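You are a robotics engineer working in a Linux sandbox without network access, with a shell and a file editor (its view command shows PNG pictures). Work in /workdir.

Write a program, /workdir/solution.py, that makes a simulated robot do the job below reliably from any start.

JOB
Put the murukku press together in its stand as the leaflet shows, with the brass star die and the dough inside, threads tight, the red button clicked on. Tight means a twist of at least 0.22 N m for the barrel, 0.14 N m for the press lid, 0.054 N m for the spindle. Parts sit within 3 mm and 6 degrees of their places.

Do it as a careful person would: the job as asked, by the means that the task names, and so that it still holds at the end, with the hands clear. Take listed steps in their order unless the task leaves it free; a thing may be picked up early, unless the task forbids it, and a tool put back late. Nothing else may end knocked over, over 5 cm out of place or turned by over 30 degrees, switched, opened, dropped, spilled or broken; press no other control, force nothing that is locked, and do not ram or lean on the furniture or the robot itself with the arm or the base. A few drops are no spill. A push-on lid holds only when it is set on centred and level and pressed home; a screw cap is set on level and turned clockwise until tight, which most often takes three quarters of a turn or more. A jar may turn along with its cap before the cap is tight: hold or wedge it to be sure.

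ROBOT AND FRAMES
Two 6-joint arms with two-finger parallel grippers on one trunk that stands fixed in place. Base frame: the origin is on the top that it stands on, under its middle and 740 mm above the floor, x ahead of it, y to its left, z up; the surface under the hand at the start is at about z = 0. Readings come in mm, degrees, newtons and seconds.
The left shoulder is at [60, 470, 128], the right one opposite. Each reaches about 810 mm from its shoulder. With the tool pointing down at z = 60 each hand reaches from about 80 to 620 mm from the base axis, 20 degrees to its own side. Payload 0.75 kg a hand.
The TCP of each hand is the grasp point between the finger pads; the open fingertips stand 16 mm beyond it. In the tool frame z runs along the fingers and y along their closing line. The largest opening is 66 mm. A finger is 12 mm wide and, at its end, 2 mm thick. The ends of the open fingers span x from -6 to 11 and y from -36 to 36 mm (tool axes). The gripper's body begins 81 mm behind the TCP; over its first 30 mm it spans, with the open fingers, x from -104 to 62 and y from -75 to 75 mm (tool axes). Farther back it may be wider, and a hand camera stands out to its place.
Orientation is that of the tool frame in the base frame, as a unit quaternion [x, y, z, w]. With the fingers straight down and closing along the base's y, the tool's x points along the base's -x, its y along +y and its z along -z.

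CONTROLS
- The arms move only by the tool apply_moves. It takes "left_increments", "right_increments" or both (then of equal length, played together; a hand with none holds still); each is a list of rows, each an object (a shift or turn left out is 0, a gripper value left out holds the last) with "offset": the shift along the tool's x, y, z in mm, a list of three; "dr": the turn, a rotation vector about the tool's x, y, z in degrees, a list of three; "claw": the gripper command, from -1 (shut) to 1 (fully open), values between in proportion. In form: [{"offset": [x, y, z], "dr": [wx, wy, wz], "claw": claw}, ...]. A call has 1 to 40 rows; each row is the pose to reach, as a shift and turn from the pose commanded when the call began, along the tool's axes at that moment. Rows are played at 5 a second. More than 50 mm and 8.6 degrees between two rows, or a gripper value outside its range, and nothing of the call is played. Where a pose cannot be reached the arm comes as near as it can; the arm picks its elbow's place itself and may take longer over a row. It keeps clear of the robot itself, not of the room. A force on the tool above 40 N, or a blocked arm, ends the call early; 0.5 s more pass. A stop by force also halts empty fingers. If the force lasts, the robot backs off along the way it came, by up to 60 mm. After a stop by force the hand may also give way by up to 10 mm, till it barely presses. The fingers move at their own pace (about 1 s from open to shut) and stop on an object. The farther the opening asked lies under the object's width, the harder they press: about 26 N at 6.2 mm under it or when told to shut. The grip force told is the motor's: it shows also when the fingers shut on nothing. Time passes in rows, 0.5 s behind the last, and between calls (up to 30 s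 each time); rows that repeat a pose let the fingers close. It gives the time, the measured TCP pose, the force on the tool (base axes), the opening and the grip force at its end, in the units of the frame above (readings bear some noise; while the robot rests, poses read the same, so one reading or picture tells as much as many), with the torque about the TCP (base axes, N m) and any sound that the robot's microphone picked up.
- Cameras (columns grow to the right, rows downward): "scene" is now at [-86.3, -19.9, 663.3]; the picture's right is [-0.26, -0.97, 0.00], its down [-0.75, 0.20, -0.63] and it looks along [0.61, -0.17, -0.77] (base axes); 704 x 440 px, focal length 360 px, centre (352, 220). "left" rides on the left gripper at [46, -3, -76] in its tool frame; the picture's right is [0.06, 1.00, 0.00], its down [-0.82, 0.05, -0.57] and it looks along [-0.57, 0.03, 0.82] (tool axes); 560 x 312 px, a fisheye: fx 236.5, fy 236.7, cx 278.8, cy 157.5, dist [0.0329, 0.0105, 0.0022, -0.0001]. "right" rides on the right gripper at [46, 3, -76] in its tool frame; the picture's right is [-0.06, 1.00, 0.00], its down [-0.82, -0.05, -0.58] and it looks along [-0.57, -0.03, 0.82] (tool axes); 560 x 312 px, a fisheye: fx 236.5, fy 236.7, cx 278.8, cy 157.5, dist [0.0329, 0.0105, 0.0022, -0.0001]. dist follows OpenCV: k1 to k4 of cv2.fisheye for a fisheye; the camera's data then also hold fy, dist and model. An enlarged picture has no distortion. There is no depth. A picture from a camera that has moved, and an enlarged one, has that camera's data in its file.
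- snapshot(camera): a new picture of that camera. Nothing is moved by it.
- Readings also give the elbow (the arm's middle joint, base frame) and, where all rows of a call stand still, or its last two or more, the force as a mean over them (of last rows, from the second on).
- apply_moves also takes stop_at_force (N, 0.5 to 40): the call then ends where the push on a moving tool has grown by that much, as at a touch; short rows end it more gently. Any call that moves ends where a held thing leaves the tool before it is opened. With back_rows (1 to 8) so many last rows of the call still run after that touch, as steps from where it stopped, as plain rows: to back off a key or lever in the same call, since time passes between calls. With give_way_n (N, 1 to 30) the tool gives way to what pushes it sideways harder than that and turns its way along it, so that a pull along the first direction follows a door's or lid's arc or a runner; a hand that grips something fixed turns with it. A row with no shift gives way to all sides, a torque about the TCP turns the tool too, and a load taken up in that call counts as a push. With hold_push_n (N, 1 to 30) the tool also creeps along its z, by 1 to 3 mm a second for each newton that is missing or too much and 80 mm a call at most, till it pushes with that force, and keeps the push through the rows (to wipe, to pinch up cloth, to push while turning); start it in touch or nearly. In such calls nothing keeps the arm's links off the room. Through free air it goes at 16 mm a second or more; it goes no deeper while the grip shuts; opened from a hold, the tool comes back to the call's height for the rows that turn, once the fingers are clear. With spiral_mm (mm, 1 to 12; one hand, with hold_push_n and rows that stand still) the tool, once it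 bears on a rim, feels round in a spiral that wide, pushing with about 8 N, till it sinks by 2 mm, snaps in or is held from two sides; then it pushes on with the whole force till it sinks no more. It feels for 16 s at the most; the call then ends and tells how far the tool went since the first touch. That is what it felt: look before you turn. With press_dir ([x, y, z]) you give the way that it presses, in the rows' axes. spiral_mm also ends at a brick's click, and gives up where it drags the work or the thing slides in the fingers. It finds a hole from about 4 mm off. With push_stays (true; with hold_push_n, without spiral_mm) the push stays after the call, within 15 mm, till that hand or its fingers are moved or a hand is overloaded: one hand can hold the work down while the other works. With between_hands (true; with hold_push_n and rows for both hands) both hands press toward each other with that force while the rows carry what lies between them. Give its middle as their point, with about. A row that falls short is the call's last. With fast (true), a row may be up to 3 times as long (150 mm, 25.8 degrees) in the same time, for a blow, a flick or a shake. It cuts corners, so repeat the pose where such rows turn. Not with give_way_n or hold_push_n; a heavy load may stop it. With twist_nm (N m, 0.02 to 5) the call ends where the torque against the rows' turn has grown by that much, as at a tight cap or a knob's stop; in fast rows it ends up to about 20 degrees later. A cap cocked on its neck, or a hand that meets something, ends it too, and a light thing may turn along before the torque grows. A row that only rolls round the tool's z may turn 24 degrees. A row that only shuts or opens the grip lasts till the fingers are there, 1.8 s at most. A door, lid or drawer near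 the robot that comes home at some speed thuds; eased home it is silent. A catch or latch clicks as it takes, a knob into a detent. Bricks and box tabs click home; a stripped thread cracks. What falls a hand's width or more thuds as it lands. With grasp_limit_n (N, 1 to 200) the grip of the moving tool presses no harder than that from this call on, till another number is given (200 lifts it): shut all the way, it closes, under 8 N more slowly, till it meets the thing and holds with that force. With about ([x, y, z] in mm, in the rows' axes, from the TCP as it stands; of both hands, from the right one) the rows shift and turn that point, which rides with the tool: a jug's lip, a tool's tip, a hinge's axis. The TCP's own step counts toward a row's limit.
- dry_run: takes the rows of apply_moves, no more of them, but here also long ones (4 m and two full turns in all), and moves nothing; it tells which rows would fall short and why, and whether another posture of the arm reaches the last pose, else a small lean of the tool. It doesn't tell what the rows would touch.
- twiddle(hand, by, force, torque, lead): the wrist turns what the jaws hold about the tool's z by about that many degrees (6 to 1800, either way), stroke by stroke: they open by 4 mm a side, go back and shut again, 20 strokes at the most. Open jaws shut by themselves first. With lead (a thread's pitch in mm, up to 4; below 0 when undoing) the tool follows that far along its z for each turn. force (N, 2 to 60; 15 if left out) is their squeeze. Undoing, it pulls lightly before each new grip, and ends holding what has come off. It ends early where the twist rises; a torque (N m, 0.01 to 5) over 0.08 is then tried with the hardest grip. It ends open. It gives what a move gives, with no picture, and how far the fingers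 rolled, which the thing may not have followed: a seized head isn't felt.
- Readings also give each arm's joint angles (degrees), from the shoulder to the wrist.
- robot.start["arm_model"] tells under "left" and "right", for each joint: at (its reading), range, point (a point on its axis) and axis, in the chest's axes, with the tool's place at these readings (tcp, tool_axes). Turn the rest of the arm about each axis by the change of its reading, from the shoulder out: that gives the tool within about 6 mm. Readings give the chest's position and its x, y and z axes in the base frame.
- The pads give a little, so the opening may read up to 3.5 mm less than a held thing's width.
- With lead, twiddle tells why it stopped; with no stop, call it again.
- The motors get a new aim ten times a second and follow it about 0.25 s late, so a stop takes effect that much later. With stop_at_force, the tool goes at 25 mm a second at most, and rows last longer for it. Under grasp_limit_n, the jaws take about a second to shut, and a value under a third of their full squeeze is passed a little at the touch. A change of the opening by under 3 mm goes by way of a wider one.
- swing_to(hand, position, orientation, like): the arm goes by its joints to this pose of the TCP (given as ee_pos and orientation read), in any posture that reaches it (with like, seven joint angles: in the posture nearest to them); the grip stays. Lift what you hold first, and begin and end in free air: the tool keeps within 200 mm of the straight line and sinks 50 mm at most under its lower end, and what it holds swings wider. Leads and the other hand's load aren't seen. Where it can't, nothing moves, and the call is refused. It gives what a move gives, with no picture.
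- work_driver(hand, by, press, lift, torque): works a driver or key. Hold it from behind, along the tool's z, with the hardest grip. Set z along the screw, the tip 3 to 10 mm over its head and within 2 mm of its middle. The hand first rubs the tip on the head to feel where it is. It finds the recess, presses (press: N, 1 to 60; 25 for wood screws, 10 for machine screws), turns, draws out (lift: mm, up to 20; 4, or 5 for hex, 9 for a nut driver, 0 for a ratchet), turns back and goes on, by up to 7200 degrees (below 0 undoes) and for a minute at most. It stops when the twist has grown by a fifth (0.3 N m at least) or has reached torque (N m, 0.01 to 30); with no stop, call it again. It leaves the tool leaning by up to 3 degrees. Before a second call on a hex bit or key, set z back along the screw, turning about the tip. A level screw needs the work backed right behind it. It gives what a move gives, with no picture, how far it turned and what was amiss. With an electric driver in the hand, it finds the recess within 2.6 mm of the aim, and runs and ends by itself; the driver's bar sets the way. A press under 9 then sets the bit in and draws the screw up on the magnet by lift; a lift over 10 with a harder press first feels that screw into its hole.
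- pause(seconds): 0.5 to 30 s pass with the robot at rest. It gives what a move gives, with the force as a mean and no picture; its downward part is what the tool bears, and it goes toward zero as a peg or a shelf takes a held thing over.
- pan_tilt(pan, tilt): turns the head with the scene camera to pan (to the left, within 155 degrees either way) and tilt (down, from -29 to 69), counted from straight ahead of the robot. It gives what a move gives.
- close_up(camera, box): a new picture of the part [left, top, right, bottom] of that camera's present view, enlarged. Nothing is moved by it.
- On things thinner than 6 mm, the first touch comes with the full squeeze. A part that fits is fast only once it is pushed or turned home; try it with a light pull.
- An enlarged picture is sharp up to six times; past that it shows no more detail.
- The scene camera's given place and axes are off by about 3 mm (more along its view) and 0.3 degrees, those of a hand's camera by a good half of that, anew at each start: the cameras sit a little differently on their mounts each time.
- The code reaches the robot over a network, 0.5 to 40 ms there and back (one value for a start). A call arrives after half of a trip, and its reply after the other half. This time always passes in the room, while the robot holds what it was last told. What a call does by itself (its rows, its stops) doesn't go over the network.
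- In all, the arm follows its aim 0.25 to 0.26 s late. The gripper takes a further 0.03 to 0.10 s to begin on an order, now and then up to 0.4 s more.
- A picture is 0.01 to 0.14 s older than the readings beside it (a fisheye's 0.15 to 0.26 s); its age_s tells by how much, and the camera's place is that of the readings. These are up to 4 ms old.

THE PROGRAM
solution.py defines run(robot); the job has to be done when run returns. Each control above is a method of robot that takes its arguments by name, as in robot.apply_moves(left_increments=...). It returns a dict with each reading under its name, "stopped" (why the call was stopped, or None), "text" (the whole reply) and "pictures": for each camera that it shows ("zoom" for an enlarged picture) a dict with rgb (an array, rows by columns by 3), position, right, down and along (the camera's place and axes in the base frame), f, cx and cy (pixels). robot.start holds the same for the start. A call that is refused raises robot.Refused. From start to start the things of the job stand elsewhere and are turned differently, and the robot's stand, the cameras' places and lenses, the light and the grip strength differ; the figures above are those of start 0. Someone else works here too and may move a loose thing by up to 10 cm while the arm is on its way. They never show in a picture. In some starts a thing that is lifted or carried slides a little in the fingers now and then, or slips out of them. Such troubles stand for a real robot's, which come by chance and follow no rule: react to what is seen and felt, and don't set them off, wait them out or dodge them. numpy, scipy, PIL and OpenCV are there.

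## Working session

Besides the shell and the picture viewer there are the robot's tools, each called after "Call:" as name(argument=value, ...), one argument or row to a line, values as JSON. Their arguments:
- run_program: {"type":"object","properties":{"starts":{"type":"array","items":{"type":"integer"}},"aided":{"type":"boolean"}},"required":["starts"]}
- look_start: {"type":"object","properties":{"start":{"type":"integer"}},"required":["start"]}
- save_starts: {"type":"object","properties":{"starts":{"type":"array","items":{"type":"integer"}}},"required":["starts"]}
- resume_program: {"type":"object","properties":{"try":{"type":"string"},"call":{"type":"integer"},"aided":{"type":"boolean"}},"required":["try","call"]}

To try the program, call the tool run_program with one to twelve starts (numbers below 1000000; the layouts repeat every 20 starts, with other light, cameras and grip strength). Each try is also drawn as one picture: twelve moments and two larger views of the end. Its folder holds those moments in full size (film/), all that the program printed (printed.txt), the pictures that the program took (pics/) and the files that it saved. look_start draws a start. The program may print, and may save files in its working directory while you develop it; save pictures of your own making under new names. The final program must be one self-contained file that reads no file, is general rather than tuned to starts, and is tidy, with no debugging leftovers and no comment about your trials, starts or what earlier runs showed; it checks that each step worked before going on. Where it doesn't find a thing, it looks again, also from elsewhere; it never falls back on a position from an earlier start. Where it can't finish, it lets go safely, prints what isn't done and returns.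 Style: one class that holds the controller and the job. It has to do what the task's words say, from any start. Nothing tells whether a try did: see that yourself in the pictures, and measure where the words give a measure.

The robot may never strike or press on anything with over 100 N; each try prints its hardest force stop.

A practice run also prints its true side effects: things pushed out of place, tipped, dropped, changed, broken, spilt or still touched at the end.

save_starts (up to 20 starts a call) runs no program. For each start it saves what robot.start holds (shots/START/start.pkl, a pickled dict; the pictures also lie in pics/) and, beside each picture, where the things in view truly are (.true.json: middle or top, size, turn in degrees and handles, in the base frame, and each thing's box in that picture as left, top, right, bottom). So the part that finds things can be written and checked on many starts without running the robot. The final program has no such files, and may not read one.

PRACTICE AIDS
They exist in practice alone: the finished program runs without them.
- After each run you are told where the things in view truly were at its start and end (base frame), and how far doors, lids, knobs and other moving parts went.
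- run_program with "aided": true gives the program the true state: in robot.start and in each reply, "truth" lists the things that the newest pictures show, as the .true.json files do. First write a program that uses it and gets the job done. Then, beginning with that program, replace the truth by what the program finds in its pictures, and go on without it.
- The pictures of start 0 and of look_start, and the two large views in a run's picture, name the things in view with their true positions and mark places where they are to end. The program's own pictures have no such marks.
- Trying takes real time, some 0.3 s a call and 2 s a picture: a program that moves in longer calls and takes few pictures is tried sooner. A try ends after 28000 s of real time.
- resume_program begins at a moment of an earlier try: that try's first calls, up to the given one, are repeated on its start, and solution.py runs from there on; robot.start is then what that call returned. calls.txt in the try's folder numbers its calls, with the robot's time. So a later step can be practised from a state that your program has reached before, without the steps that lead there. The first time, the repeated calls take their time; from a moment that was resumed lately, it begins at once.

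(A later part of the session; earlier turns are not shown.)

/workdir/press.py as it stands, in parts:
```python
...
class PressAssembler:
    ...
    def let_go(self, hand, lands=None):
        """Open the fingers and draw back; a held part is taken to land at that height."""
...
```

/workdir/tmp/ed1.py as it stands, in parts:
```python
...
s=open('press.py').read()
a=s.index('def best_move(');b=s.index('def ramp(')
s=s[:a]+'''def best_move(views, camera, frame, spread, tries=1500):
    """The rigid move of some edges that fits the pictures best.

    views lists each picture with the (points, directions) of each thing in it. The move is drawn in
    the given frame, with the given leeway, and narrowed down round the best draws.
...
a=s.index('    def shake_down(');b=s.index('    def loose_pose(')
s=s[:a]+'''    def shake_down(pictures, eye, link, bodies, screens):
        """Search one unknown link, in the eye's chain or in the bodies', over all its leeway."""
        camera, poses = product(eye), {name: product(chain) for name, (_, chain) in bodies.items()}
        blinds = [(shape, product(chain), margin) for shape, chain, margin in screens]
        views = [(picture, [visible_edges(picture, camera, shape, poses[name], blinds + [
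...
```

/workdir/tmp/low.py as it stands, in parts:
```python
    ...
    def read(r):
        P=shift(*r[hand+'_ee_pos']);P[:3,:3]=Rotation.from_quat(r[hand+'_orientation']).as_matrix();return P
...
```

```bash
cd /workdir && sed -n 980,1400p press.py
```

```text
        middle, body = carry(attitude, CORES[name].mean(0)), carry(attitude, np.vstack([SKINS[name], CORES[name]]))
        z = middle[2] - body[:, 2].min() + BOARD_TOP
        for _ in range(3):
            foot = at_height(picture, camera, pixel, z) - middle
            z += (self.ground(body + foot) - (body + foot)[:, 2]).max()
        return shift(*at_height(picture, camera, pixel, z) - middle) @ attitude

    def free_pixels(self, picture, camera):
        """Where a picture is not taken up by things that are already known."""
        free = np.ones(picture["rgb"].shape[:2], np.uint8)
        for name, pose in self.things.items():
            for solid in SHAPES[name] if name not in ("board", "mat", "pedestal", "stand") else ():
                corners = carry(pose, solid.corners)
                if not solid.hole and (carry(inv(camera), corners)[:, 2] > 20).all():
                    outline = np.clip(outline_of(picture, camera, corners), -1e4, 1e4).astype(np.int32)
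                    cv2.fillConvexPoly(free, outline, 0)
        return cv2.erode(free, np.ones((5, 5), np.uint8))

    def spot(self, picture, camera, name, tilts):
        """How well a part is met where it fits the picture best, tipped by one of the tilts, and its pose there."""
        free, size = self.free_pixels(picture, camera), np.ptp(CORES[name], axis=0).max()
        patches = (tint(picture, COLOURS[name]) * free > 0.5).astype(np.uint8)
        patches = cv2.morphologyEx(patches, cv2.MORPH_OPEN, np.ones((3, 3)))
        _, _, boxes, centres = cv2.connectedComponentsWithStats(patches)
        found = {tilt: [] for tilt in tilts}
        for (left, top, width, height, area), centre in zip(boxes[1:], centres[1:]):
            place = at_height(picture, camera, centre, BOARD_TOP)
            scale = picture["f"] / np.linalg.norm(place - camera[:3, 3])
            if area < 0.04 * (size * scale) ** 2 or max(width, height) > 250 * scale or not 0 < place[0] < 750:
                continue
            pace = max(3, int(size * scale / 20))
            moves = np.mgrid[left - 2 * pace:left + width + 2 * pace:pace, top - 2 * pace:top + height + 2 * pace:pace]
            moves = moves.reshape(2, -1).T - centre
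            for tilt in tilts:
                for attitude in attitudes(name, tilt):
                    pose = self.resting(picture, camera, name, attitude, centre)
                    merit = slide_over(picture, camera, name, pose, moves, free)
                    found[tilt].append((merit.max(), attitude, centre + moves[merit.argmax()]))
        fits = [self.refined(picture, camera, name, self.resting(picture, camera, name, attitude, pixel), free)
                for tilt in tilts for _, attitude, pixel in sorted(found[tilt], key=lambda one: -one[0])[:4]]
        return max(fits, key=lambda one: one[0], default=(0.0, None))

    def refined(self, picture, camera, name, pose, free):
        """A part's pose fitted to the picture, with its merit; unlikely poses and dead ends count less."""
        middle, upright = CORES[name].mean(0), tilt_of(pose) < 3
        link = unknown(pose @ shift(*middle), *(((4, 4, 0.1), (0, 0, 8)) if upright else (3, 8)))
        bodies = {name: (SHAPES[name], [link, shift(*-middle)])}
        screens = [(SHAPES[other], [place], 1.0) for other, place in self.things.items() if other != "board"]
        met, _ = fit_edges([picture], [camera], bodies, screens, (4, 3, 2, 2, 1.5, 1))[name]
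        pose = product(bodies[name][1])
        refuted = sum(other == name and np.abs(carry(place, middle) - carry(pose, middle)).max() < 12
                      and place[:3, 2] @ pose[:3, 2] > 0.97 for other, place in self.dead_ends)
        merit = met * slide_over(picture, camera, name, pose, np.zeros((1, 2)), free)[0]
        return merit * (1 if upright else 0.85 if tilt_of(pose) < 105 else 0.65) * 0.6 ** refuted, pose

    # ------------------------------------------------------------ looking with a hand

    def wide_picture(self, camera):
        return dict(self.robot.snapshot(camera=camera)["pictures"][camera])

    def close_picture(self, camera, pose, points):
        """An enlarged picture round the points from a camera that stands at pose."""
        lens = self.lenses[camera]
        height, width = lens["rgb"].shape[:2]
        pixels = np.clip(project(lens, pose, points), 0, [width, height])
        middle = (pixels.min(0) + pixels.max(0)) / 2
        half = np.maximum((pixels.max(0) - pixels.min(0)) / 2 + 0.03 * lens["f"], 0.1 * lens["f"])
        frame = np.r_[np.maximum(middle - half, 0), np.minimum(middle + half, [width, height])]
        return dict(self.robot.close_up(camera=camera, box=[int(v) for v in frame])["pictures"]["zoom"])

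    def calibrate_mount(self, hand):
        """Find how the camera sits on the hand from the outline of its own fingers."""
        arm = self.arms[hand]
        outline = finger_outline(arm.opening)
        picture = self.close_picture(hand, arm.mount, np.array([[3, -45, 10], [3, 45, 10], [-20, 0, -20.0]]))
        edges = visible_edges(picture, arm.mount, outline, np.eye(4))
        found = best_move([(picture, [edges])], arm.mount, np.eye(4), leeway(2.5, 0))
        mount = unknown(arm.mount, 2.0, 0.2)
        mount.pose = inv(found) @ arm.mount
        met, _ = fit_edges([picture], [mount], {"fingers": (outline, [])}, [], (2, 1.5, 1, 1, 0.6, 0.6))["fingers"]
        if met > 0.6:
            arm.mount = mount.pose
        return met > 0.6

    def look(self, hand, focus=None, loose=0.0, wide=True, slid=0.6):
        """Find the hand's true pose, that of the focus and that of the held part from the hand's camera.

        The focus may be loose mm off its known place, the held part slid mm off its known grip.
        """
        self.calm(hand)
        arm, tool = self.arms[hand], self.belief(hand)
        eye = [tool, arm.mount]
        bodies = {name: (SHAPES[name], self.loose_pose(name, loose if name == focus else None))
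                  for name in self.things if name != "leaflet"}
        screens = [(SHAPES["leaflet"], [self.things["leaflet"]], 8.0), (fingers(arm.opening), [tool], 1.2)]
        load = [(SHAPES[arm.held], [tool, arm.grip], 1.0 + slid)] if arm.held else []
        pictures = []
        if wide:
            pictures.append(self.wide_picture(hand))
            self.shake_down(pictures, eye, tool, bodies, screens + load)
            fit_edges(pictures, eye, bodies, screens + load, (4, 3, 2, 2))
        if focus:
            subject = carry(self.things[focus], self.telling_points(focus))
            if arm.held:
                subject = np.vstack([subject, carry(tool.pose @ arm.grip, self.telling_points(arm.held, True))])
            pictures.append(self.close_picture(hand, product(eye), subject))
        press = [(*body, 0.0) for name, body in bodies.items() if name in self.built]
        if arm.held:
            held = self.fit_grip(hand, pictures[-1], tool, screens + press, slid)
            load = [(*held[arm.held], 1.0)]
        if focus and loose:
            self.shake_down(pictures[-1:], eye, bodies[focus][1][0], {focus: bodies[focus]}, screens + load + press)
        elif focus:
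            self.shake_down(pictures, eye, tool, bodies, screens + load)
        if arm.held:
            bodies.update(held)
        met = fit_edges(pictures, eye, bodies, screens, (2, 1.5, 1.2, 1, 0.8, 0.6, 0.6))
        self.seen = pictures[-1]
        if focus in STEPS and focus not in self.built and met[focus][0] < STEPS[focus].match:
            del self.things[focus]
            raise RuntimeError(f"the {focus} is not where it was")
        if focus in self.built and met[focus][0] < 0.4 and met[focus][1] > 100:
            raise RuntimeError(f"the {focus} is not seen in its place")
        if arm.held and met[arm.held][0] < 0.5:
            raise RuntimeError(f"the {arm.held} has shifted in the fingers")
        self.learn(hand, tool)
        if focus and loose:
            self.things[focus] = product(bodies[focus][1])
        if arm.held:
            arm.grip = product(held[arm.held][1][1:])

    def fit_grip(self, hand, picture, tool, screens, slid):
        """The held part as a body to be fitted; a wider slide counts only where it meets the picture clearly better."""
        arm, best = self.arms[hand], (-1.0, None)
        for mm in (slid, 3.0, 8.0):
            pinch = unknown(shift(*PINCH), (mm, 0.4, mm), 0.5 + mm * np.array([1, 2, 1]))
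            chain = [tool.pose, pinch, shift(*-PINCH) @ arm.grip]
            eye, body = [tool.pose @ arm.mount], {arm.held: (SHAPES[arm.held], chain)}
            self.shake_down([picture], eye, pinch, body, screens)
            met, _ = fit_edges([picture], eye, body, screens, (1.5, 1, 0.6))[arm.held]
            if met > best[0] + 0.15:
                best = met, {arm.held: (SHAPES[arm.held], [tool, *chain[1:]])}
            if best[0] > 0.75:
                break
        return best[1]

    @staticmethod
    def shake_down(pictures, eye, link, bodies, screens):
        """Search one unknown link, in the eye's chain or in the bodies', over all its leeway."""
        camera, poses = product(eye), {name: product(chain) for name, (_, chain) in bodies.items()}
        blinds = [(shape, product(chain), margin) for shape, chain, margin in screens]
        views = [(picture, [visible_edges(picture, camera, shape, poses[name], blinds + [
            (bodies[other][0], poses[other], -0.15) for other in bodies if other != name], spacing=7.0)
            for name, (shape, _) in bodies.items()]) for picture in pictures]
        chain = eye if link is eye[0] else next(iter(bodies.values()))[1]
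        frame = product(chain[:[id(one) for one in chain].index(id(link)) + 1])
        move = best_move(views, camera, frame, 1.3 * link.spread)
        link.pose = link.pose @ inv(frame) @ (inv(move) if chain is eye else move) @ frame

    def loose_pose(self, name, loose):
        """A thing's pose as a chain to be fitted; without loose it serves as a landmark."""
        pose, middle = self.things[name], SKINS[name].mean(0) * [0, 0, 1]
        if loose:
            spin = 2 * loose if name in ("cup", "crank") else 0
            return [unknown(pose @ shift(*middle), loose, (1.5 * loose, 1.5 * loose, spin)), shift(*-middle)]
        if loose == 0 or name in self.built:
            return [unknown(pose, 0.2, (0.1, 0.1, 0.5))]
        if tilt_of(pose) > 1:
            return [unknown(pose, 1.5, 3)]
        return [unknown(pose, (1, 1, 0.1), (0, 0, 0.2 if name == "board" else 2))]

    @staticmethod
    def telling_points(name, held=False):
        """The part of a thing that a close look should take in."""
        points = SKINS[name]
        if name == "stand":
            return points[points[:, 2] > 20]
        if name == "crank":
            return points[points[:, 0] < 30] if held else points
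        return points if held else points[points[:, 2] > points[:, 2].max() - 40]

    def reversed_end(self, hand, name):
        """Turn a part's known pose end over end if the last picture clearly fits that better; tells whether."""
        eye, fits = [self.pose(hand) @ self.arms[hand].mount], []
        screens = [(fingers(self.arms[hand].opening), [self.pose(hand)], 1.2)]
        for pose in (self.things[name], end_over_end(name, self.things[name])):
            link = unknown(pose, 2, 2)
            body = {name: (SHAPES[name], [link])}
            self.shake_down([self.seen], eye, link, body, screens)
            fits.append((fit_edges([self.seen], eye, body, screens, (1.5, 1, 0.6, 0.6))[name][0], link.pose))
        if fits[1][0] > fits[0][0] + 0.06:
            self.things[name] = fits[1][1]
        return self.things[name] is fits[1][1]

    def find_flats(self, hand):
        """Find how the spindle's hexagon is turned, in the picture just taken or else from another side."""
        for _ in range(4):
            shape, spin = SHAPES["spindle"], unknown(np.eye(4), 0.2, (0, 0, 18))
            spindle, tool = self.things["spindle"], self.pose(hand)
            eye, bodies = [tool @ self.arms[hand].mount], {"flats": (shape[3:5], [spindle, spin])}
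            screens = [(shape[5:], [spindle], 0.3), (fingers(self.arms[hand].opening), [tool], 1.2)]
            self.shake_down([self.seen], eye, spin, bodies, screens)
            if fit_edges([self.seen], eye, bodies, screens, (0.6, 0.4, 0.4, 0.3))["flats"][0] > 0.8:
                self.things["spindle"] = spindle @ turn(2, yaw_of(spin.pose))
                return
            self.roll(hand, 25)
            self.look(hand, "spindle")
        raise RuntimeError("the spindle's hexagon is not seen")

    # ------------------------------------------------------------ planning

    def strain(self, hand, pose):
        """What a pose costs the arm; infinite where it is out of reach."""
        joints = self.reading(hand, pose)
        room = np.minimum(joints - JOINT_LOW, JOINT_HIGH - joints)
        if room.min() < 0:
            return np.inf
        return np.maximum(1 - room / [10, 10, 15, 80, 10, 50], 0).sum() + (joints[3] / 60) ** 2 + (joints[5] / 150) ** 2

    def floor(self, points):
        """The height of the board or the table under each point, erring on the high side."""
        if "board" not in self.things:
            return np.full(len(points), BOARD_TOP)
        return BOARD_TOP * inside(SHAPES["board"], carry(inv(self.things["board"]), points) * [1, 1, 0] - UP, 6.0)

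    def off_floor(self, pose, opening, spare, most):
        """A tool pose lifted, by most mm at the most, till the fingertips stay spare mm over the floor."""
        tips = carry(pose, np.vstack([finger.corners[:4] for finger in fingers(round(opening))]))
        return shift(0, 0, np.clip(spare - (tips[:, 2] - self.floor(tips)).min(), 0, most)) @ pose

    def obstacles(self, but=None):
        """Points all over the things that stand in the way."""
        return np.vstack([TRUNK] + [carry(pose, SKINS[name]) for name, pose in self.things.items()
                                    if name not in ("board", "mat", but)])

    def clearance(self, hand, pose, opening, points, load=None):
        """Roughly the gap in mm from the hand, with its forearm and its load, to the points and the floor."""
        forearm = link_frames(hand, joints_for(hand, pose))[3]
        parts = [(solid, pose) for solid in fingers(round(opening)) + PALM] + [(FOREARM, forearm)]
        if load:
            parts.append((WRAPS[load[0]], pose @ load[1]))
        gap = 30.0
        for k, (solid, frame) in enumerate(parts):
            corners = carry(frame, solid.corners)
            near = points[((points > corners.min(0) - 30) & (points < corners.max(0) + 30)).all(1)]
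            if len(near):
                gap = min(gap, (carry(inv(frame), near) @ solid.planes[:, :3].T + solid.planes[:, 3]).max(1).min())
            if corners[:, 2].min() < BOARD_TOP + 35:
                height = (corners[:, 2] - self.floor(corners)).min()
                gap = min(gap, 4 * height + 10 if k < 2 else height - 3)
        return gap

    def raised(self, hand, pose, z):
        """The pose lifted to at least z, and drawn in as far as the reach demands."""
        pose = shift(0, 0, max(z - pose[2, 3], 0)) @ pose
        inward = shoulder(hand) - (pose[:3, 3] - 200 * pose[:3, 2])
        inward = shift(*(5 * inward[:2] / np.linalg.norm(inward[:2])))
        for _ in range(60):
            joints = self.reading(hand, pose)
            if joints[2] > JOINT_LOW[2] and joints[4] < JOINT_HIGH[4]:
                break
            pose = inward @ pose
        return pose

    def leaned(self, hand, pose, point):
        """The pose leaned away from the shoulder about a point of the tool, as far as the reach demands."""
        pivot = carry(pose, point)
        outward = np.degrees(np.arctan2(*(pivot - shoulder(hand))[1::-1]))
        nudge = shift(*pivot) @ turn(2, outward) @ turn(1, -0.5) @ turn(2, -outward) @ shift(*-pivot)
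        for _ in range(60):
            if self.reading(hand, pose)[2] > JOINT_LOW[2] - 4:
                break
            pose = nudge @ pose
        return pose

    def travel(self, hand, goal, opening=None):
        """Go to the goal on the lowest arc that clears everything."""
        arm, start, points = self.arms[hand], self.pose(hand), self.obstacles()
        load = (arm.held, arm.grip) if arm.held else None
        width, best = max(arm.opening, opening or 0), (-np.inf, None)
        for z in np.arange(min(start[2, 3], goal[2, 3], 390), 400, 25):
            ends = [joints_for(hand, self.raised(hand, pose, z)) for pose in (start, goal)]
            count = 2 + int(np.abs(ends[1] - ends[0]) @ LEVER / 45)
            arc = [tool_pose(hand, joints) for joints in np.linspace(*ends, count)]
            gap = min(self.clearance(hand, pose, width, points, load) for pose in arc)
            if gap > best[0] + 1:
                best = gap, arc
            if gap >= 20:
                break
        self.move(hand, *best[1], goal, opening=opening)

    def cheapest(self, hand, name, choices, opening, sweep=0.0):
        """Of (tool pose, part pose) choices for gripping or releasing, the cheapest: its cost and its index.

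        The arm has to be able to turn the part by sweep degrees to either side.
        """
        others = self.obstacles(but=name)
        strains = [self.strain(hand, tool) for tool, _ in choices]
        best = np.inf, None
        for k in np.argsort(strains):
            if strains[k] >= best[0]:
                break
            tool, place = choices[k]
            backed, points = tool @ shift(0, 0, -45), np.vstack([others, carry(place, SKINS[name])])
            swept = [place @ shift(0, 0, 35) @ turn(2, angle) @ inv(place) @ tool for angle in (-sweep, sweep) if angle]
            cost = max(self.strain(hand, pose) for pose in (tool, backed, shift(0, 0, 25) @ tool, *swept))
            if cost < best[0]:
                way_in = [self.raised(hand, backed, z) for z in np.arange(backed[2, 3] + 40, points[:, 2].max(), 40)]
                gap = min(self.clearance(hand, pose, opening, points) for pose in (tool, backed, *way_in))
                if gap > 1:
                    best = min(best, (cost + 3 * max(1 - gap / 12, 0), k), key=lambda one: one[0])
        return best

    def plan_carry(self, name, source, places, grasp, pitches, tip=0):
        """The cheapest way for one hand to take a part from source to one of the places, tipped by tip degrees."""
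        best, opening = SimpleNamespace(cost=np.inf), self.gape(grasp.width)
        spare = min(3.0, grasp.site[2, 3] / 3)
        families = [[side] for side in grasp.sides] if len(grasp.sides) < 3 or grasp.site[0, 3] else [grasp.sides]
        for pitch, hand in itertools.product(sorted(pitches, key=lambda pitch: abs(pitch - 10)), SIDE):
            slant = (abs(pitch - 10) / 25) ** 2
            for sides in families:
                if slant >= best.cost:
                    break
                tools = [source @ grasp.site @ pointing(side, pitch) @ shift(*-PINCH) for side in sides]
                tools = [self.off_floor(tool, opening, spare, 7) for tool in tools if tilt_of(tool) > 100]
                taking, k = self.cheapest(hand, name, [(tool, source) for tool in tools], opening)
                if slant + taking < best.cost:
                    grip = inv(tools[k]) @ source
                    ends = np.array(places) @ tipped(name, grip[1, :3], np.sign(pitch) * tip)
                    setting, k = self.cheapest(hand, name, [(end @ inv(grip), end) for end in ends],
                                               opening - 8, FIRST_TURN / 2 * (name == "spindle"))
                    if slant + taking + setting < best.cost:
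                        best = SimpleNamespace(cost=slant + taking + setting, hand=hand, grip=grip, place=ends[k],
                                               width=grasp.width)
        return best

    @staticmethod
    def gape(width):
        return min(width + 22, 66)

    def rest(self, name):
        """Where a part lies when it has been put in, before it is screwed down."""
        frame = self.things["stand"] @ shift(0, 0, STEPS[name].rest)
        return frame @ turn(2, yaw_of(inv(frame) @ self.things["spindle"])) if name == "crank" else frame

    def places_aside(self, name):
        """Poses for a part on a free patch of the board, as near to both arms as there is one."""
        if name == "spindle":
            return [self.things["holder"] @ shift(0, 0, 28) @ turn(2, yaw) for yaw in ANY]
        points = np.vstack([self.obstacles(but=name), carry(self.things["mat"], SKINS["mat"])])
        spots = carry(self.things["board"], np.mgrid[-160:100:20, -300:300:20, 0:1].reshape(3, -1).T)
        room = np.array([np.linalg.norm((points - spot)[:, :2], axis=1).min() for spot in spots])
        room[self.ground(spots) > BOARD_TOP + 1] = 0
        far = np.max([np.linalg.norm(spots - shoulder(hand), axis=1) for hand in SIDE], axis=0)
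        spot = spots[np.argmin(far + 8 * np.maximum(75 - room, 0))]
        centre = shift(-32 if name == "crank" else 0)
        return [shift(*spot) @ turn(2, yaw) @ centre for yaw in ANY]

    def foot_inward(self, pose):
        """The barrel's ends look alike; when it lies, the one that is nearer to the stand is tried as its foot."""
        return min(pose, end_over_end("barrel", pose), key=lambda one: apart(one, self.things["stand"])[0])

    def plan_relay(self, name, places):
        """The plan that stands a part up at one of the places.

        One that is upside down is let go as near to upright as the hand allows, and falls onto its foot or its side.
        """
        how, source = STEPS[name], self.things[name]
        for tip in (0, 30, 45, 60, 75, 90) if tilt_of(source) > 105 else (0,):
            pitches = range(-60 - tip, 61 + tip, 10)
            relays = [self.plan_carry(name, source, places, grasp, pitches, tip)
                      for grasp in (how.righting, how.grasp) if grasp]
            relay = min(relays, key=lambda one: one.cost)
            if relay.cost < np.inf:
                break
        return relay

    def plan_bringing(self, name):
        """The plan that takes a part to its place; where that is awkward, one that first stands it up elsewhere."""
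        if name == "barrel" and tilt_of(self.things[name]) > 45:
            self.things[name], self.guessed = self.foot_inward(self.things[name]), True
        how, source = STEPS[name], self.things[name]
        places = [self.rest(name) @ shift(0, 0, how.hover) @ turn(2, yaw) for yaw in how.turns]
        pitches = range(0, how.steepest + 1, 10)
        plan = self.plan_carry(name, source, places, how.grasp, pitches)
        if plan.cost > 7:
            aside = self.places_aside(name)
            if name == "crank":
                costs = [self.plan_carry(name, place, places, how.grasp, pitches).cost for place in aside[::2]]
                aside = [place for place, cost in zip(aside[::2], costs) if cost <= min(costs) + 1.5]
            relay = self.plan_relay(name, aside)
            if relay.cost < np.inf and (plan.cost == np.inf or apart(source, relay.place)[0] > 80):
                return relay, False
        if plan.cost == np.inf:
            self.dead_ends.append((name, self.things.pop(name)))
            raise RuntimeError(f"there is no way to grip the {name}")
        return plan, True

    # ------------------------------------------------------------ handling

    def park(self, hand):
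        arm = self.arms[hand]
        if not arm.parked:
            self.travel(hand, shift(300, -480 * SIDE[hand], 240) @ pointing(0, 10), opening=None if arm.held else 66)
            arm.parked = True

    def clear_for(self, hand):
        self.park(next(other for other in SIDE if other != hand))

    def nearer_hand(self):
        return min(SIDE, key=lambda hand: np.linalg.norm(self.things["stand"][:3, 3] - shoulder(hand)))

    def take(self, name, plan):
        """Pick a part up, going by sight."""
        hand, arm, was = plan.hand, self.arms[plan.hand], self.things[name]
        site = carry(inv(plan.grip), PINCH)

        def grasp(back):
            change = self.things[name] @ inv(was)
            tool = (change if tilt_of(change) > 6 else turn(2, yaw_of(change))) @ was @ inv(plan.grip)
            tool = shift(*carry(self.things[name], site) - carry(tool, PINCH)) @ tool
```

```bash
cd /workdir && sed -n 1400,1764p press.py
```

```text
            tool = shift(*carry(self.things[name], site) - carry(tool, PINCH)) @ tool
            return self.off_floor(tool, self.gape(plan.width), 0.3, 3.5) @ shift(0, 0, -back)

        between_fingers = carry(plan.grip, SKINS[name])
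        depth = PINCH[2] - between_fingers[np.abs(between_fingers[:, 0] - PINCH[0]) < 25, 2].min()
        self.clear_for(hand)
        self.travel(hand, grasp(depth + 45), opening=self.gape(plan.width))
        if not self.sighted(hand, name, 3):
            self.look_round(hand, name, was)
            raise RuntimeError(f"the {name} is not where it was")
        if name == "button" and self.reversed_end(hand, name):
            raise RuntimeError("the button lies the other way round")
        if self.clearance(hand, grasp(0), arm.opening, self.obstacles(but=name)) < -2:
            raise RuntimeError(f"the {name} needs another grip")
        self.move(hand, grasp(depth + 14), speed=15)
        self.look(hand, name, loose=1.5 * (tilt_of(was) > 3), wide=False)
        for _ in range(5):
            self.move(hand, grasp(0), speed=8)
            self.look(hand, name, wide=False)
            if np.abs(carry(inv(self.pose(hand)) @ grasp(0), PINCH) - PINCH).max() < 1.6:
                break
        if depth < 0:
            self.bear(hand, 2)
        self.jaws(hand, 0, grasp_limit_n=STEPS[name].squeeze)
        if not -4.5 < arm.opening - plan.width < 2.5:
            raise RuntimeError(f"the fingers missed the {name}")
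        self.taken_from[name] = self.things.pop(name)
        arm.held, arm.width, arm.grip = name, arm.opening, inv(self.pose(hand)) @ self.taken_from[name]
        arm.grip = shift(0, -carry(arm.grip, site)[1], 0) @ arm.grip
        self.move(hand, self.leaned(hand, shift(0, 0, 35) @ self.pose(hand), PINCH), speed=12)

    def bring(self, hand, place, onto):
        """Carry the held part to a little over a place, and see how it lies in the fingers."""
        tool = place @ inv(self.arms[hand].grip)
        self.travel(hand, self.raised(hand, tool, tool[2, 3] + 22))
        self.look(hand, onto, slid=2)

    def held_miss(self, hand, onto, goal):
        """How far the held part's foot is seen to lie beside and above the goal."""
        self.look(hand, onto, wide=onto is None)
        miss = (self.pose(hand) @ self.arms[hand].grip - goal)[:3, 3]
        return np.hypot(*miss[:2]), miss[2]

    def aim(self, hand, onto, goal, within=1.2, tries=3):
        """Bring the held part to the goal by sight; tells whether it got there."""
        arm = self.arms[hand]
        for _ in range(tries):
            self.move(hand, goal @ inv(arm.grip), speed=8)
            self.settle(hand, goal @ inv(arm.grip), arm.grip[:3, 3], within=0.7 * within, tries=5)
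            beside, above = self.held_miss(hand, onto, goal)
            if beside < within and abs(above) < 2.5:
                return True
        return False

    def feed(self, hand, onto, place, hover, down, sunk, within=2.0):
        """Lower the held part into an opening, and try again from above while it lands on the rim."""
        arm = self.arms[hand]
        for _ in range(16):
            self.aim(hand, onto, shift(0, 0, hover) @ place, tries=2)
            self.move(hand, shift(0, 0, down) @ place @ inv(arm.grip), speed=max(3, (hover - down) / 6), touch=True)
            if down < 5:
                self.bear(hand, 2)
            beside, above = self.held_miss(hand, onto, place)
            if arm.held in self.fast or (above < sunk and beside < within):
                return
        raise RuntimeError(f"the {arm.held} does not go into the {onto}")

    def let_go(self, hand, lands=None):
        """Open the fingers and draw back; a held part is taken to land at that height."""
        arm = self.arms[hand]
        if (np.abs(arm.slack) > MOST_SLACK + 0.05).any():
            self.bear(hand, 0)
        if arm.held:
            pose = self.things[arm.held] = self.pose(hand) @ arm.grip
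            pose[2, 3] = pose[2, 3] if lands is None else lands
            del self.taken_from[arm.held]
        arm.held = None
        self.jaws(hand, min(arm.opening + 15, 66))
        self.move(hand, self.leaned(hand, self.pose(hand) @ shift(0, 0, -45), PINCH), speed=12)

    def set_aside(self, hand, place=None):
        """Stand the held part up on the board or in its holder; one that is held by its foot is put back."""
        arm = self.arms[hand]
        name = arm.held
        if place is None and tilt_of(arm.grip) < 105:
            place = self.taken_from[name]
        elif place is None:
            places = self.places_aside(name)
            _, k = self.cheapest(hand, name, [(place @ inv(arm.grip), place) for place in places], arm.opening + 14)
            place = places[k or 0]
        if name == "spindle":
            self.bring(hand, place, "holder")
            self.feed(hand, "holder", shift(0, 0, -28) @ place, 28, 10, 18, 3.0)
        else:
            self.bring(hand, place, None)
            self.move(hand, shift(0, 0, 5) @ place @ inv(arm.grip), speed=8)
            self.look(hand)
            self.move(hand, shift(0, 0, -2) @ place @ inv(arm.grip), speed=3, touch=True)
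            self.bear(hand, 2)
        self.let_go(hand, BOARD_TOP if name == "spindle" else place[2, 3])
        self.look(hand, name, loose=3)

    def turn_barrel_over(self):
        """Take the barrel out and lay it down with its top toward the stand, so that this end is tried next."""
        lying = [place @ shift(0, 47.5, 24) @ turn(0, 90) for place in self.places_aside("barrel")[::2]]
        places = [place @ turn(2, spin) for place in lying for spin in ANY
                  if (place - self.things["stand"])[:3, 3] @ place[:3, 2] < -80]
        plan = self.plan_carry("barrel", self.things["barrel"], places, STEPS["barrel"].righting, range(-60, 61, 10))
        if plan.cost == np.inf:
            raise RuntimeError("there is no way to turn the barrel over")
        self.take("barrel", plan)
        self.set_aside(plan.hand, plan.place)

    # ------------------------------------------------------------ the steps

    def put_in(self, name):
        """Carry a part to its place in the press and leave it there; returns the hand that did."""
        how = STEPS[name]
        for _ in range(3):
            plan, direct = self.plan_bringing(name)
            self.take(name, plan)
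            if direct:
                break
            self.set_aside(plan.hand, plan.place)
        else:
            raise RuntimeError(f"the {name} does not get within reach")
        hand, place = plan.hand, shift(0, 0, -how.hover) @ plan.place
        self.bring(hand, plan.place, how.onto)
        if name == "spindle":
            place = self.thread_start(hand, place)
        if name == "star die":
            self.hold_over_cup(hand, plan.place)
        else:
            self.feed(hand, how.onto, place, how.hover, how.down, how.sunk, 3.5 if name in ("dough", "piston") else 2.0)
        if name == "spindle":
            self.start_thread(hand, place)
        elif name == "crank":
            self.seat_crank(hand, place)
        elif name == "button":
            self.click_button(hand, place)
        self.let_go(hand, place[2, 3])
        return hand

    def hold_over_cup(self, hand, place):
        """Hold the die in the middle of the cup's mouth, with the fingertips just clear of the rim."""
        arm = self.arms[hand]
        tips = carry(place @ inv(arm.grip), fingers(arm.opening)[0].corners[:4])[:, 2].min()
        rim = self.things["cup"][2, 3] + 24
        if not self.aim(hand, "cup", shift(0, 0, max(rim + 2 - tips, -3)) @ place, 1.0, 8):
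            raise RuntimeError("the die does not come to lie over the cup")

    def thread_start(self, hand, place):
        """The spindle's place, turned back so that the first turn from there lies best within the arm's reach."""
        def elbow(start):
            return min(self.reading(hand, start @ turn(2, -angle) @ inv(self.arms[hand].grip))[2]
                       for angle in (0, FIRST_TURN))

        return max((place @ turn(2, FIRST_TURN / 2 + more) for more in range(-16, 17, 4)), key=elbow)

    def start_thread(self, hand, place):
        """Turn the spindle in, bearing down on it, so that it stands by itself."""
        arm = self.arms[hand]
        now = self.pose(hand) @ arm.grip
        foot = shift(*place[:2, 3], now[2, 3])
        steps = [self.reading(hand, foot @ turn(2, yaw_of(now) - angle) @ inv(arm.grip))
                 for angle in np.linspace(0, FIRST_TURN, 30)]
        self.fast.add("spindle")
        self.play(hand, [self.leaning(hand, joints, 2) for joints in steps[:1] + [
            joints for joints in steps if joints[2] > JOINT_LOW[2] - 4]], touch=True)
        self.bear(hand, 2)

    def seat_crank(self, hand, place):
        """Let the crank sink slowly onto the spindle's hexagon, circling and rocking a little, and push it home."""
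        arm = self.arms[hand]
        for tried in range(16):
            self.aim(hand, "spindle", shift(0, 0, 15) @ place, 1.0, 2)
            radius, rock = 0.7 + 0.2 * (tried % 4), 3 + 2 * (tried // 4)
            goals = [shift(radius * np.cos(k), radius * np.sin(k), 14 - k / 6) @ place
                     @ turn(2, rock * np.sin(0.37 * k)) for k in range(36)]
            self.play(hand, [self.reading(hand, goal @ inv(arm.grip)) for goal in goals], touch=True)
            self.bear(hand, 2)
            beside, above = self.held_miss(hand, "spindle", place)
            if beside < 3 and above < 9.5:
                self.move(hand, place @ inv(arm.grip), speed=3, touch=True)
                for force in (3, 5, 7):
                    self.bear(hand, force)
                    if self.held_miss(hand, "spindle", place)[1] < 2:
                        return
        raise RuntimeError("the crank does not go onto the hexagon")

    def click_button(self, hand, place):
        """Press the button down on its pin till it clicks."""
        for force in (3, 5, 7, 9, 11, 13, 15):
            if "button" in self.fast:
                return
            self.bear(hand, force)
        if self.held_miss(hand, "spindle", place)[1] > 1.5:
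            raise RuntimeError("the button does not click on")

    def over(self, hand, name, roll, back=0.0):
        """The tool's pose for turning a threaded part, upright as far as the reach allows."""
        how = THREADS[name]
        point = self.things[name][:3, 3] + (how.height + back) * UP
        outward = np.degrees(np.arctan2(*(point - shoulder(hand))[1::-1]))
        tool = shift(*point) @ pointing(outward, 0) @ shift(0, 0, -how.depth)
        return self.leaned(hand, tool, how.depth * UP) @ turn(2, roll)

    def screw(self, name):
        """Screw a part down stroke by stroke till it is tight; returns the hand that did."""
        how, hand = THREADS[name], self.nearer_hand()
        clear = SKINS[name][:, 2].max() - how.height - how.depth + 32
        self.things[name] = self.seat(name)
        self.clear_for(hand)
        self.travel(hand, self.over(hand, name, 0, clear), opening=how.opening)
        self.look(hand, name)
        self.move(hand, self.over(hand, name, 0, clear / 2), speed=10)
        self.look(hand, name, wide=False)
        self.move(hand, self.over(hand, name, 0), speed=8)
        twists = [0.0]
        for _ in range(int(1.5 * how.travel / how.pitch) + 6):
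            self.roll(hand, -150 - self.rolled(hand))
            for _ in range(4):
                self.look(hand, name, wide=False)
                if self.settle(hand, self.over(hand, name, -150), how.depth * UP, 1.6, 3.0, 0):
                    break
                self.settle(hand, self.over(hand, name, -150), how.depth * UP, 0.9, 2.5, 4)
            self.jaws(hand, 0, grasp_limit_n=200)
            self.fast.add(name)
            twists.append(self.stroke(hand, name, twists[-1] > RUN_HOME))
            self.jaws(hand, how.opening)
            slips = min(sum(twist > RUN_HOME for twist in twists[:-1]), 3)
            tight = twists[-1] > how.tight - 0.02 * slips
            if tight:
                self.turned[name] = 360 * how.travel / how.pitch
            self.things[name] = self.seat(name)
            if tight:
                break
        self.move(hand, self.over(hand, name, self.rolled(hand), clear), speed=10)
        self.roll(hand, -self.rolled(hand))
        if not tight:
            self.turned[name] = 0.0
            self.things[name] = self.seat(name) @ shift(0, 0, -how.travel / 2)
            if self.sighted(hand, name, 4):
                sunk = -self.miss(name)[2]
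                if sunk < 2 or (name == "barrel" and self.guessed):
                    self.fast.discard(name)
                else:
                    self.turned[name] = 360 * sunk / how.pitch
            raise RuntimeError(f"the {name} does not get tight")
        print(f"The {name} is tight: the wrist reads {twists[-1]:.2f} N m, its own friction included.")
        return hand

    def stroke(self, hand, name, home):
        """Turn the gripped part on till it runs home, then add twist by small steps; returns the most twist read.

        The steps end where the hand wanders, as it does when the fingers slip round.
        """
        how, arm, start, twist = THREADS[name], self.arms[hand], self.rolled(hand), 0.0
        if arm.opening < 10:
            raise RuntimeError(f"the fingers missed the {name}")
        if home or self.roll(hand, 140 - start, 8.0, twist_nm=how.stop):
            before = self.pose(hand)
            for _ in range(20):
                self.send(hand, [{"dr": [0, 0, 0.8]}] * 3)
                twist = max(twist, -tool_pose(hand, arm.joints)[:3, 2] @ self.reply[hand + "_torque"])
                if twist > how.tight or np.hypot(*(self.pose(hand) - before)[:2, 3]) > 3:
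                    break
        self.turned[name] += self.rolled(hand) - start
        return twist

    def miss(self, name):
        """How far the middle of a part, as last seen, lies off its place in the press."""
        middle = SKINS[name].mean(0) * [0, 0, 1]
        return carry(self.things[name], middle) - carry(self.seat(name), middle)

    def sits(self, name):
        miss = self.miss(name)
        return np.hypot(*miss[:2]) < 3.5 and -8 < miss[2] < 3.5 and tilt_of(self.things[name]) < STEPS[name].lean

    def seat(self, name):
        """Where a part should be by now, going by how far it has been screwed down."""
        how = THREADS.get(name)
        return self.rest(name) @ shift(0, 0, -min(how.pitch * self.turned[name] / 360, how.travel) if how else 0)

    def seated(self, name):
        """The pose of a part in its place, turned as it was last seen."""
        return self.seat(name) @ turn(2, yaw_of(inv(self.seat(name)) @ self.things[name]))

    def check(self, hand, name):
        """See that a part sits in its place, at need with a second look from farther off."""
        expected = self.seated(name)
        for again in (False, True):
            self.things[name] = expected
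            if again:
                self.move(hand, self.leaned(hand, shift(0, 0, 25) @ self.pose(hand) @ shift(-20), PINCH), speed=12)
            if self.sighted(hand, name, 2) and self.sits(name):
                return
        raise RuntimeError(f"the {name} does not sit right")

    def fit(self, name):
        """Do the leaflet's step for one part."""
        if name not in self.things:
            self.search(name)
        if np.hypot(*self.miss(name)[:2]) > 25:
            self.fast.discard(name)
            self.turned[name] = 0.0
        if name not in self.fast and not self.sits(name):
            self.check(self.put_in(name), name)
        if name == "barrel" and self.guessed and name not in self.fast and self.miss(name)[2] < -3.5:
            self.turn_barrel_over()
            raise RuntimeError("the barrel was upside down")
        if name in THREADS:
            hand = self.screw(name)
            self.check(hand, name)
        self.things[name] = self.seated(name)
        if name == "spindle":
            self.find_flats(hand)
        self.built.append(name)

    def recover(self):
        """After a trouble, put down what is still held and get the hands clear."""
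        for hand, arm in self.arms.items():
            if arm.held and arm.held not in self.fast:
                self.move(hand, self.leaned(hand, shift(0, 0, 30) @ self.pose(hand), PINCH), speed=10)
                self.set_aside(hand)
            elif not arm.parked:
                self.let_go(hand)

    def attempt(self, action, *arguments):
        """Do something, over again after each trouble; tells whether it got done."""
            try:
                if tried:
                    self.recover()
                action(*arguments)
                return True
            except (RuntimeError, ValueError, LookupError, self.robot.Refused) as trouble:
                print(trouble)
        return False

    def prepare(self):
        for hand in SIDE:
            self.park(hand)
            self.calibrate_mount(hand)
        self.survey()
        for hand in SIDE:
            self.look(hand)

    def finish(self):
        self.recover()
        for hand in SIDE:
            self.park(hand)

    def run(self):
        if self.attempt(self.prepare):
            for name in STEPS:
                if not self.attempt(self.fit, name):
                    break
        self.attempt(self.finish)
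        left = [name for name in STEPS if name not in self.built]
        print("Not done: " + ", ".join(left) if left else "The press is put together.")


def run(robot):
    PressAssembler(robot).run()
```

```bash
cd /workdir && cat > tmp/ed.py <<'EOF'
class Ed:
    def __init__(s, p='/workdir/press.py'): s.p = p; s.t = open(p).read()
    def rep(s, a, b):
        assert s.t.count(a) == 1, (s.t.count(a), a)
        s.t = s.t.replace(a, b)
    def save(s): open(s.p, 'w').write(s.t)
EOF
cat > dev/lint.py <<'EOF'
import ast, re, sys
p = sys.argv[1] if len(sys.argv) > 1 else '/workdir/press.py'
t = open(p).read(); tree = ast.parse(t)
for i, l in enumerate(t.splitlines(), 1):
    if len(l) > 120 or l != l.rstrip(): print('line', i, len(l))
names = [n.name for n in ast.walk(tree) if isinstance(n, (ast.FunctionDef, ast.ClassDef))]
names += [x.id for n in tree.body if isinstance(n, ast.Assign) for tt in n.targets for x in ast.walk(tt) if isinstance(x, ast.Name)]
names += [(a.asname or a.name) for n in tree.body if isinstance(n, (ast.Import, ast.ImportFrom)) for a in n.names]
for n in names:
    if len(re.findall(r'\b' + n + r'\b', t)) < 2 and n != '__init__': print('unused', n)
for f in ast.walk(tree):
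    if isinstance(f, ast.FunctionDef):
        st = {x.id for x in ast.walk(f) if isinstance(x, ast.Name) and isinstance(x.ctx, ast.Store)}
        ld = {x.id for x in ast.walk(f) if isinstance(x, ast.Name) and isinstance(x.ctx, ast.Load)}
        if st - ld - {'_'}: print('unused local', f.name, st - ld - {'_'})
print('classes', [n.name for n in ast.walk(tree) if isinstance(n, ast.ClassDef)], 'lines', t.count('\n'))
EOF
python - <<'EOF'
import sys; sys.path.insert(0,'tmp')
from ed import Ed
e=Ed()
e.rep("import itertools\nfrom functools","import itertools\nfrom contextlib import suppress\nfrom functools")
e.rep("""            elif not arm.parked:
                self.let_go(hand)
""","""            elif not arm.parked:
                with suppress(RuntimeError):
                    self.let_go(hand)
""")
e.save()
EOF
python dev/lint.py; cp press.py dev/press_v10.py; cp press.py solution.py; sync; cat dev/hooks.py; cat dev/sol_flip.py | tail -20
```

```text
classes ['PressAssembler'] lines 1766
"""development helpers: overlays, logging, truth"""
import sys,time,pickle,json; sys.path.insert(0,'/workdir')
import numpy as np, cv2, press
from press import *
from PIL import Image
np.set_printoptions(precision=1,suppress=True,linewidth=200)
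NAME={'die cup':'cup','dough roll':'dough','press crank':'crank','press lid':'lid','end button':'button','iron stand':'stand','press board':'board'}
def overlay(picture,eye,bodies,screens):
    cam=product(eye);img=picture['rgb'].copy();poses={n:product(c) for n,(s,c) in bodies.items()}
    for k,(n,(s,c)) in enumerate(bodies.items()):
        oth=[(bodies[o][0],poses[o],-.15) for o in bodies if o!=n]+[(a,product(b),m) for a,b,m in screens]
        P,D=visible_edges(picture,cam,s,poses[n],oth,spacing=6)
        for u in project(picture,cam,P):cv2.circle(img,(int(u[0]*16),int(u[1]*16)),12,(0,255,255) if len(c)>1 else (255,0,255),-1,cv2.LINE_AA,4)
    return img
STATE={'n':0,'save':True,'last':None}
_fit=press.fit_edges
def fit_logged(pictures,eye,bodies,screens,reaches):
    out=_fit(pictures,eye,bodies,screens,reaches);STATE['last']=(pictures,eye,bodies,screens);STATE['met']=out;return out
press.fit_edges=fit_logged
def dump(tag=''):
    pictures,eye,bodies,screens=STATE['last'];STATE['n']+=1
    for k,p in enumerate(pictures):
        Image.fromarray(overlay(p,eye,bodies,screens)).save(f"v{STATE['n']:03d}{'abc'[k]}.jpg",quality=92)
    pickle.dump(([{a:b for a,b in p.items() if isinstance(a,str) and a not in('smooth','colours','tints')} for p in pictures],product(eye),{n:product(c) for n,(s,c) in bodies.items()},[(s,product(c),m) for s,c,m in screens]),open(f"v{STATE['n']:03d}.pkl",'wb'))
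    return STATE['n']
def things_from_truth(tr):
    out={}
    for t in tr:
        n=NAME.get(t['name'],t['name']);P=shift(t['centre'][0],t['centre'][1],t['foot_top_z'][0])@turn(2,t['yaw'])
        if n=='crank':P=P@shift(-31.8)
        if n=='leaflet':P=shift(t['centre'][0],t['centre'][1],12)
        if n=='board':
            P=shift(t['centre'][0]-65,t['centre'][1],12);out['mat']=P@shift(-100,-150);out['holder']=P@shift(20,-250);out['leaflet']=P@shift(233,200)
        out[n]=P
    return out
def fmt(P): return f"[{P[0,3]:.1f} {P[1,3]:.1f} {P[2,3]:.1f}] tilt {np.degrees(P[0,2]):.1f},{np.degrees(P[1,2]):.1f} yaw {yaw_of(P):.0f}"
def sheet(ims,cols,name='tmp/a.png',scale=1):
    ims=[np.array(Image.open(i).convert('RGB')) if isinstance(i,str) else i for i in ims]
    h=max(i.shape[0] for i in ims);w=max(i.shape[1] for i in ims);W=np.zeros((h*-(-len(ims)//cols),w*cols,3),np.uint8)
    for k,i in enumerate(ims):W[k//cols*h:k//cols*h+i.shape[0],k%cols*w:k%cols*w+i.shape[1]]=i
    if scale!=1:W=cv2.resize(W,None,fx=scale,fy=scale,interpolation=cv2.INTER_AREA)
    Image.fromarray(W).save('/workdir/'+name)

import os
LOOKS=sys.stdout
if '/workdir'!=os.getcwd():sys.stdout=open('log.txt','w',buffering=1);LOOKS=open('looks.txt','w')
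class GiveUp(BaseException):pass
MOTION=[]
class Counter:
    def __init__(s,robot):s.drop=None;s.r=robot;s.n=0;s.start=robot.start;s.Refused=robot.Refused;s.truth={t['name']:t for t in robot.start.get('truth',[])};s.log=open('replies.txt','w')
    def __getattr__(s,k):
        f=getattr(s.r,k)
        def g(**kw):
            s.n+=1
            if s.drop and k=='apply_moves' and len(kw.get(s.drop[0]+'_increments',[]))>=4:
                hand,w,name=s.drop;s.drop=None;key=hand+'_increments';rows=[dict(x) for x in kw[key]];n=len(rows);j=int(RNG.uniform(0.1,0.72)*n)
                rows=rows[:j+2];rows[j]['claw']=min((w+8)/33-1,1);r=f(**{key:rows});at=r[hand+'_ee_pos'];s.n+=1;r=dict(f(**{key:[{'claw':-1}]}));r['stopped']='dropped'
                print('INJECTED DROP',name,f'row {j}/{n}',at,flush=True)
            else:r=f(**kw)
            for t in r.get('truth') or []:s.truth[t['name']]=t
            if k in('apply_moves','pause'):MOTION.append((s.n,k,kw,{a:b for a,b in r.items() if a not in('pictures','truth','text')},'short' in r['text'],dict(STATE.get('play') or {})));STATE['play']=None
            if k not in('snapshot','close_up'):print(s.n,k,{a:(len(b) if 'incr' in a else b) for a,b in kw.items()},r['text'],file=s.log,flush=True)
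            return r
        return g
import re as _re
START=int((_re.findall(r'start(\d+)',os.getcwd()) or [-1])[0])
RNG=np.random.default_rng(START+1);ALL=list(STEPS)
DROPS=[ALL[(START+k)%9] for k in (0,3,5,7)] if 200<=START<400 else []
LIMIT=[26,2600];LENIENT=["dough","star die","piston"]
RNAME={v:k for k,v in NAME.items()}
import traceback
class Dev(PressAssembler):
    """logs what the job does"""
    def __init__(self,robot):
        super().__init__(Counter(robot));print('start',START);self.t0=time.process_time()
    def true(self,n):
        t=self.robot.truth.get(RNAME.get(n,n));return f"T{t['centre'][:2]} z{t['foot_top_z']} y{t['yaw']:.0f} t{t['tilt']}" if t else ''
    def say(self,*a):print(f"c{self.robot.n} t{self.reply['time']:.0f} v{STATE['n']}",*a,flush=True)
    def extra(self):
        t=self.reply['text'].split('\n');k=[i for i,l in enumerate(t) if l.startswith('head pan')]
        k=k[0] if k else len(t)
        return ' '.join([l[:70] for l in t[:k] if not l.startswith(('left_','right_','chest','time'))][1:]+[l[:70] for l in t[k+1:]])
    def brief(self,h,tag,*names):
        r=self.reply;arm=self.arms[h]
        self.say(tag,f"F{r[h+'_wrist_force']} Mz{r[h+'_torque'][2]} w{r[h+'_gripper_width']}",fmt(self.pose(h)@arm.grip) if arm.held else fmt(self.pose(h)@shift(*PINCH)@turn(1,180)),self.extra(),*[n+':'+self.true(n) for n in names])
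    def look(self,hand,focus=None,*a,**k):
        H0=self.pose(hand);arm=self.arms[hand];held=arm.held
        try:return super().look(hand,focus,*a,**k)
        finally:
            H0=self.H0;H=self.pose(hand);met=STATE['met'];rest=[(m,c) for n,(m,c) in met.items() if n not in(focus,held)]
            print(f"v{dump()} c{self.robot.n} {hand[0]} {focus} dH {H[:3,3]-H0[:3,3]} {apart(H,H0)[1]:.1f}d",' '.join(f'{n}:{m:.2f}/{c}' for n,(m,c) in met.items() if n in(focus,held)),
              'rest %.2f'%(sum(m*c for m,c in rest)/(1+sum(c for m,c in rest))),('held '+fmt(H@arm.grip) if held else (fmt(self.things[focus]) if focus in self.things else '')),self.true(held or focus),self.calmed,file=LOOKS,flush=True)
    def overview(self):
        p=super().overview();STATE['n']+=1;Image.fromarray(p['rgb']).save(f"v{STATE['n']:03d}s.jpg",quality=90);pickle.dump(p,open(f"v{STATE['n']:03d}s.pkl",'wb'));return p
    def survey(self,*a,**k):
        super().survey(*a,**k);self.say('survey',f'cpu {time.process_time()-self.t0:.0f}','stand',fmt(self.things['stand']),self.true('stand'),*[f"| {n} {fmt(self.things[n]) if tilt_of(self.things[n])>1 else self.things[n][:3,3].round()}" if n in self.things else f'| {n} NONE' for n in STEPS if n not in self.built])
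    def plan_bringing(self,name,*a,**k):
        plan,direct=super().plan_bringing(name,*a,**k)
        self.say('PLAN',name,'direct' if direct else 'RELAY',f'{plan.cost:.2f}',plan.hand,joints_for(plan.hand,plan.place@inv(plan.grip)).round(),'pitch',round(180-tilt_of(plan.grip)));return plan,direct
    def take(self,name,plan):
        super().take(name,plan);self.brief(plan.hand,'took',name)
    def bring(self,hand,place,onto):
        arm=self.arms[hand]
        if arm.held in DROPS:DROPS.remove(arm.held);self.robot.drop=(hand,arm.width,arm.held)
        super().bring(hand,place,onto)
    def held_miss(self,hand,*a,**k):
        r=super().held_miss(hand,*a,**k);print('    miss %.1f %.1f'%r[:2],file=LOOKS);return r
    def feed(self,hand,*a,**k):
        try:super().feed(hand,*a,**k)
        finally:self.brief(hand,'fed',self.arms[hand].held)
    def play(self,hand,steps,opening=None,touch=False):
        a=self.arms[hand];STATE['play']=dict(steps=np.array(steps),touch=touch,slack=a.slack.copy(),held=a.held);super().play(hand,steps,opening,touch)
    def bear(self,hand,force):
        super().bear(hand,force)
        if self.arms[hand].held in('crank','button','spindle'):self.brief(hand,f'  bear {force}')
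    def stroke(self,hand,name,home):
        n=self.robot.n;r=super().stroke(hand,name,home);self.brief(hand,f'  stroke {self.turned[name]:.0f} {r:.2f}/{self.robot.n-n}',name);return r
    def start_thread(self,hand,place):
        a=self.arms[hand].joints.round()
        try:super().start_thread(hand,place)
        finally:self.robot.snapshot(camera=hand);self.say('TWIST',a,self.arms[hand].joints.round(),self.true('spindle'))
    def check(self,hand,name,*a,**k):
        try:super().check(hand,name,*a,**k)
        finally:self.say('CHECK',name,(self.miss(name),round(tilt_of(self.things[name]),1)) if name in self.things else None,self.true(name))
    def calm(self,hand):
        P=self.pose(hand);n=self.robot.n;super().calm(hand);self.calmed=f'calm{self.robot.n-n}:{apart(P,self.pose(hand))[0]:.1f}';self.H0=self.pose(hand)
    def aim(self,hand,onto,goal,*a,**k):
        print('   aim',file=LOOKS);return super().aim(hand,onto,goal,*a,**k)
    def fit(self,name):
        try:super().fit(name)
        except Exception as e:
            self.say('TROUBLE',repr(e)[:200],[f'{f.name}:{f.lineno}' for f in traceback.extract_tb(e.__traceback__) if 'press' in f.filename]);raise
    def find_flats(self,hand):
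        try:super().find_flats(hand)
        finally:dump();self.say('FLATS','%.2f'%STATE['met'].get('flats',[0])[0],'%.1f'%(yaw_of(self.things['spindle'])%60),self.true('spindle'))
    def look_round(self,hand,name,pose):
        super().look_round(hand,name,pose);self.say('look_round',name,fmt(self.things[name]) if name in self.things else None,self.true(name))
    def attempt(self,action,*a):
        try:return super().attempt(action,*a)
        except GiveUp:return False
    def recover(self):
        self.troubles=getattr(self,'troubles',0)+1
        if (self.troubles>LIMIT[0] or self.reply['time']>LIMIT[1]) and len(self.built)<10:raise GiveUp
        self.say('recover',[(a.held,a.opening) for a in self.arms.values()]);super().recover()
    def run(self):
        try:super().run()
        except BaseException:traceback.print_exc(file=sys.stdout);raise
        finally:pickle.dump(MOTION,open('motion.pkl','wb'));self.say('END cpu %.0f'%(time.process_time()-self.t0))
def wrap(d,p=360.):return (d+p/2)%p-p/2
            for _ in range(3):
                plan,direct=self.plan_bringing(name)
                if direct and tilt_of(self.things[name])<5 and name!='button':return
                self.take(name,plan)
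                if direct:self.set_aside(plan.hand);return
                self.say('tip',round(tilt_of(plan.place)));self.set_aside(plan.hand,plan.place)
            raise RuntimeError('loops')
        except Exception as e:
            self.say('TROUBLE',repr(e)[:200],[f'{f.name}:{f.lineno}' for f in traceback.extract_tb(e.__traceback__) if 'press' in f.filename],self.true(name));raise
    def run(self):
        self.attempt(self.prepare)
        for name in [('cup','piston','lid','button')[(START+k)%4] for k in range(3)]:
            self.troubles=0;hooks.LIMIT[:]=[7,2600]
            try:ok=self.flip(name)
            except RuntimeError as e:self.say('flip failed',e);self.recover();ok=name in self.taken_from
            if not ok:self.say('NOFLIP',name);continue
            ok=self.attempt(self.right,name);self.troubles=0;self.recover();self.say('RESULT',name,ok,self.true(name))
        self.finish();self.say('END')
def run(robot):
    Flip(robot).run()
```

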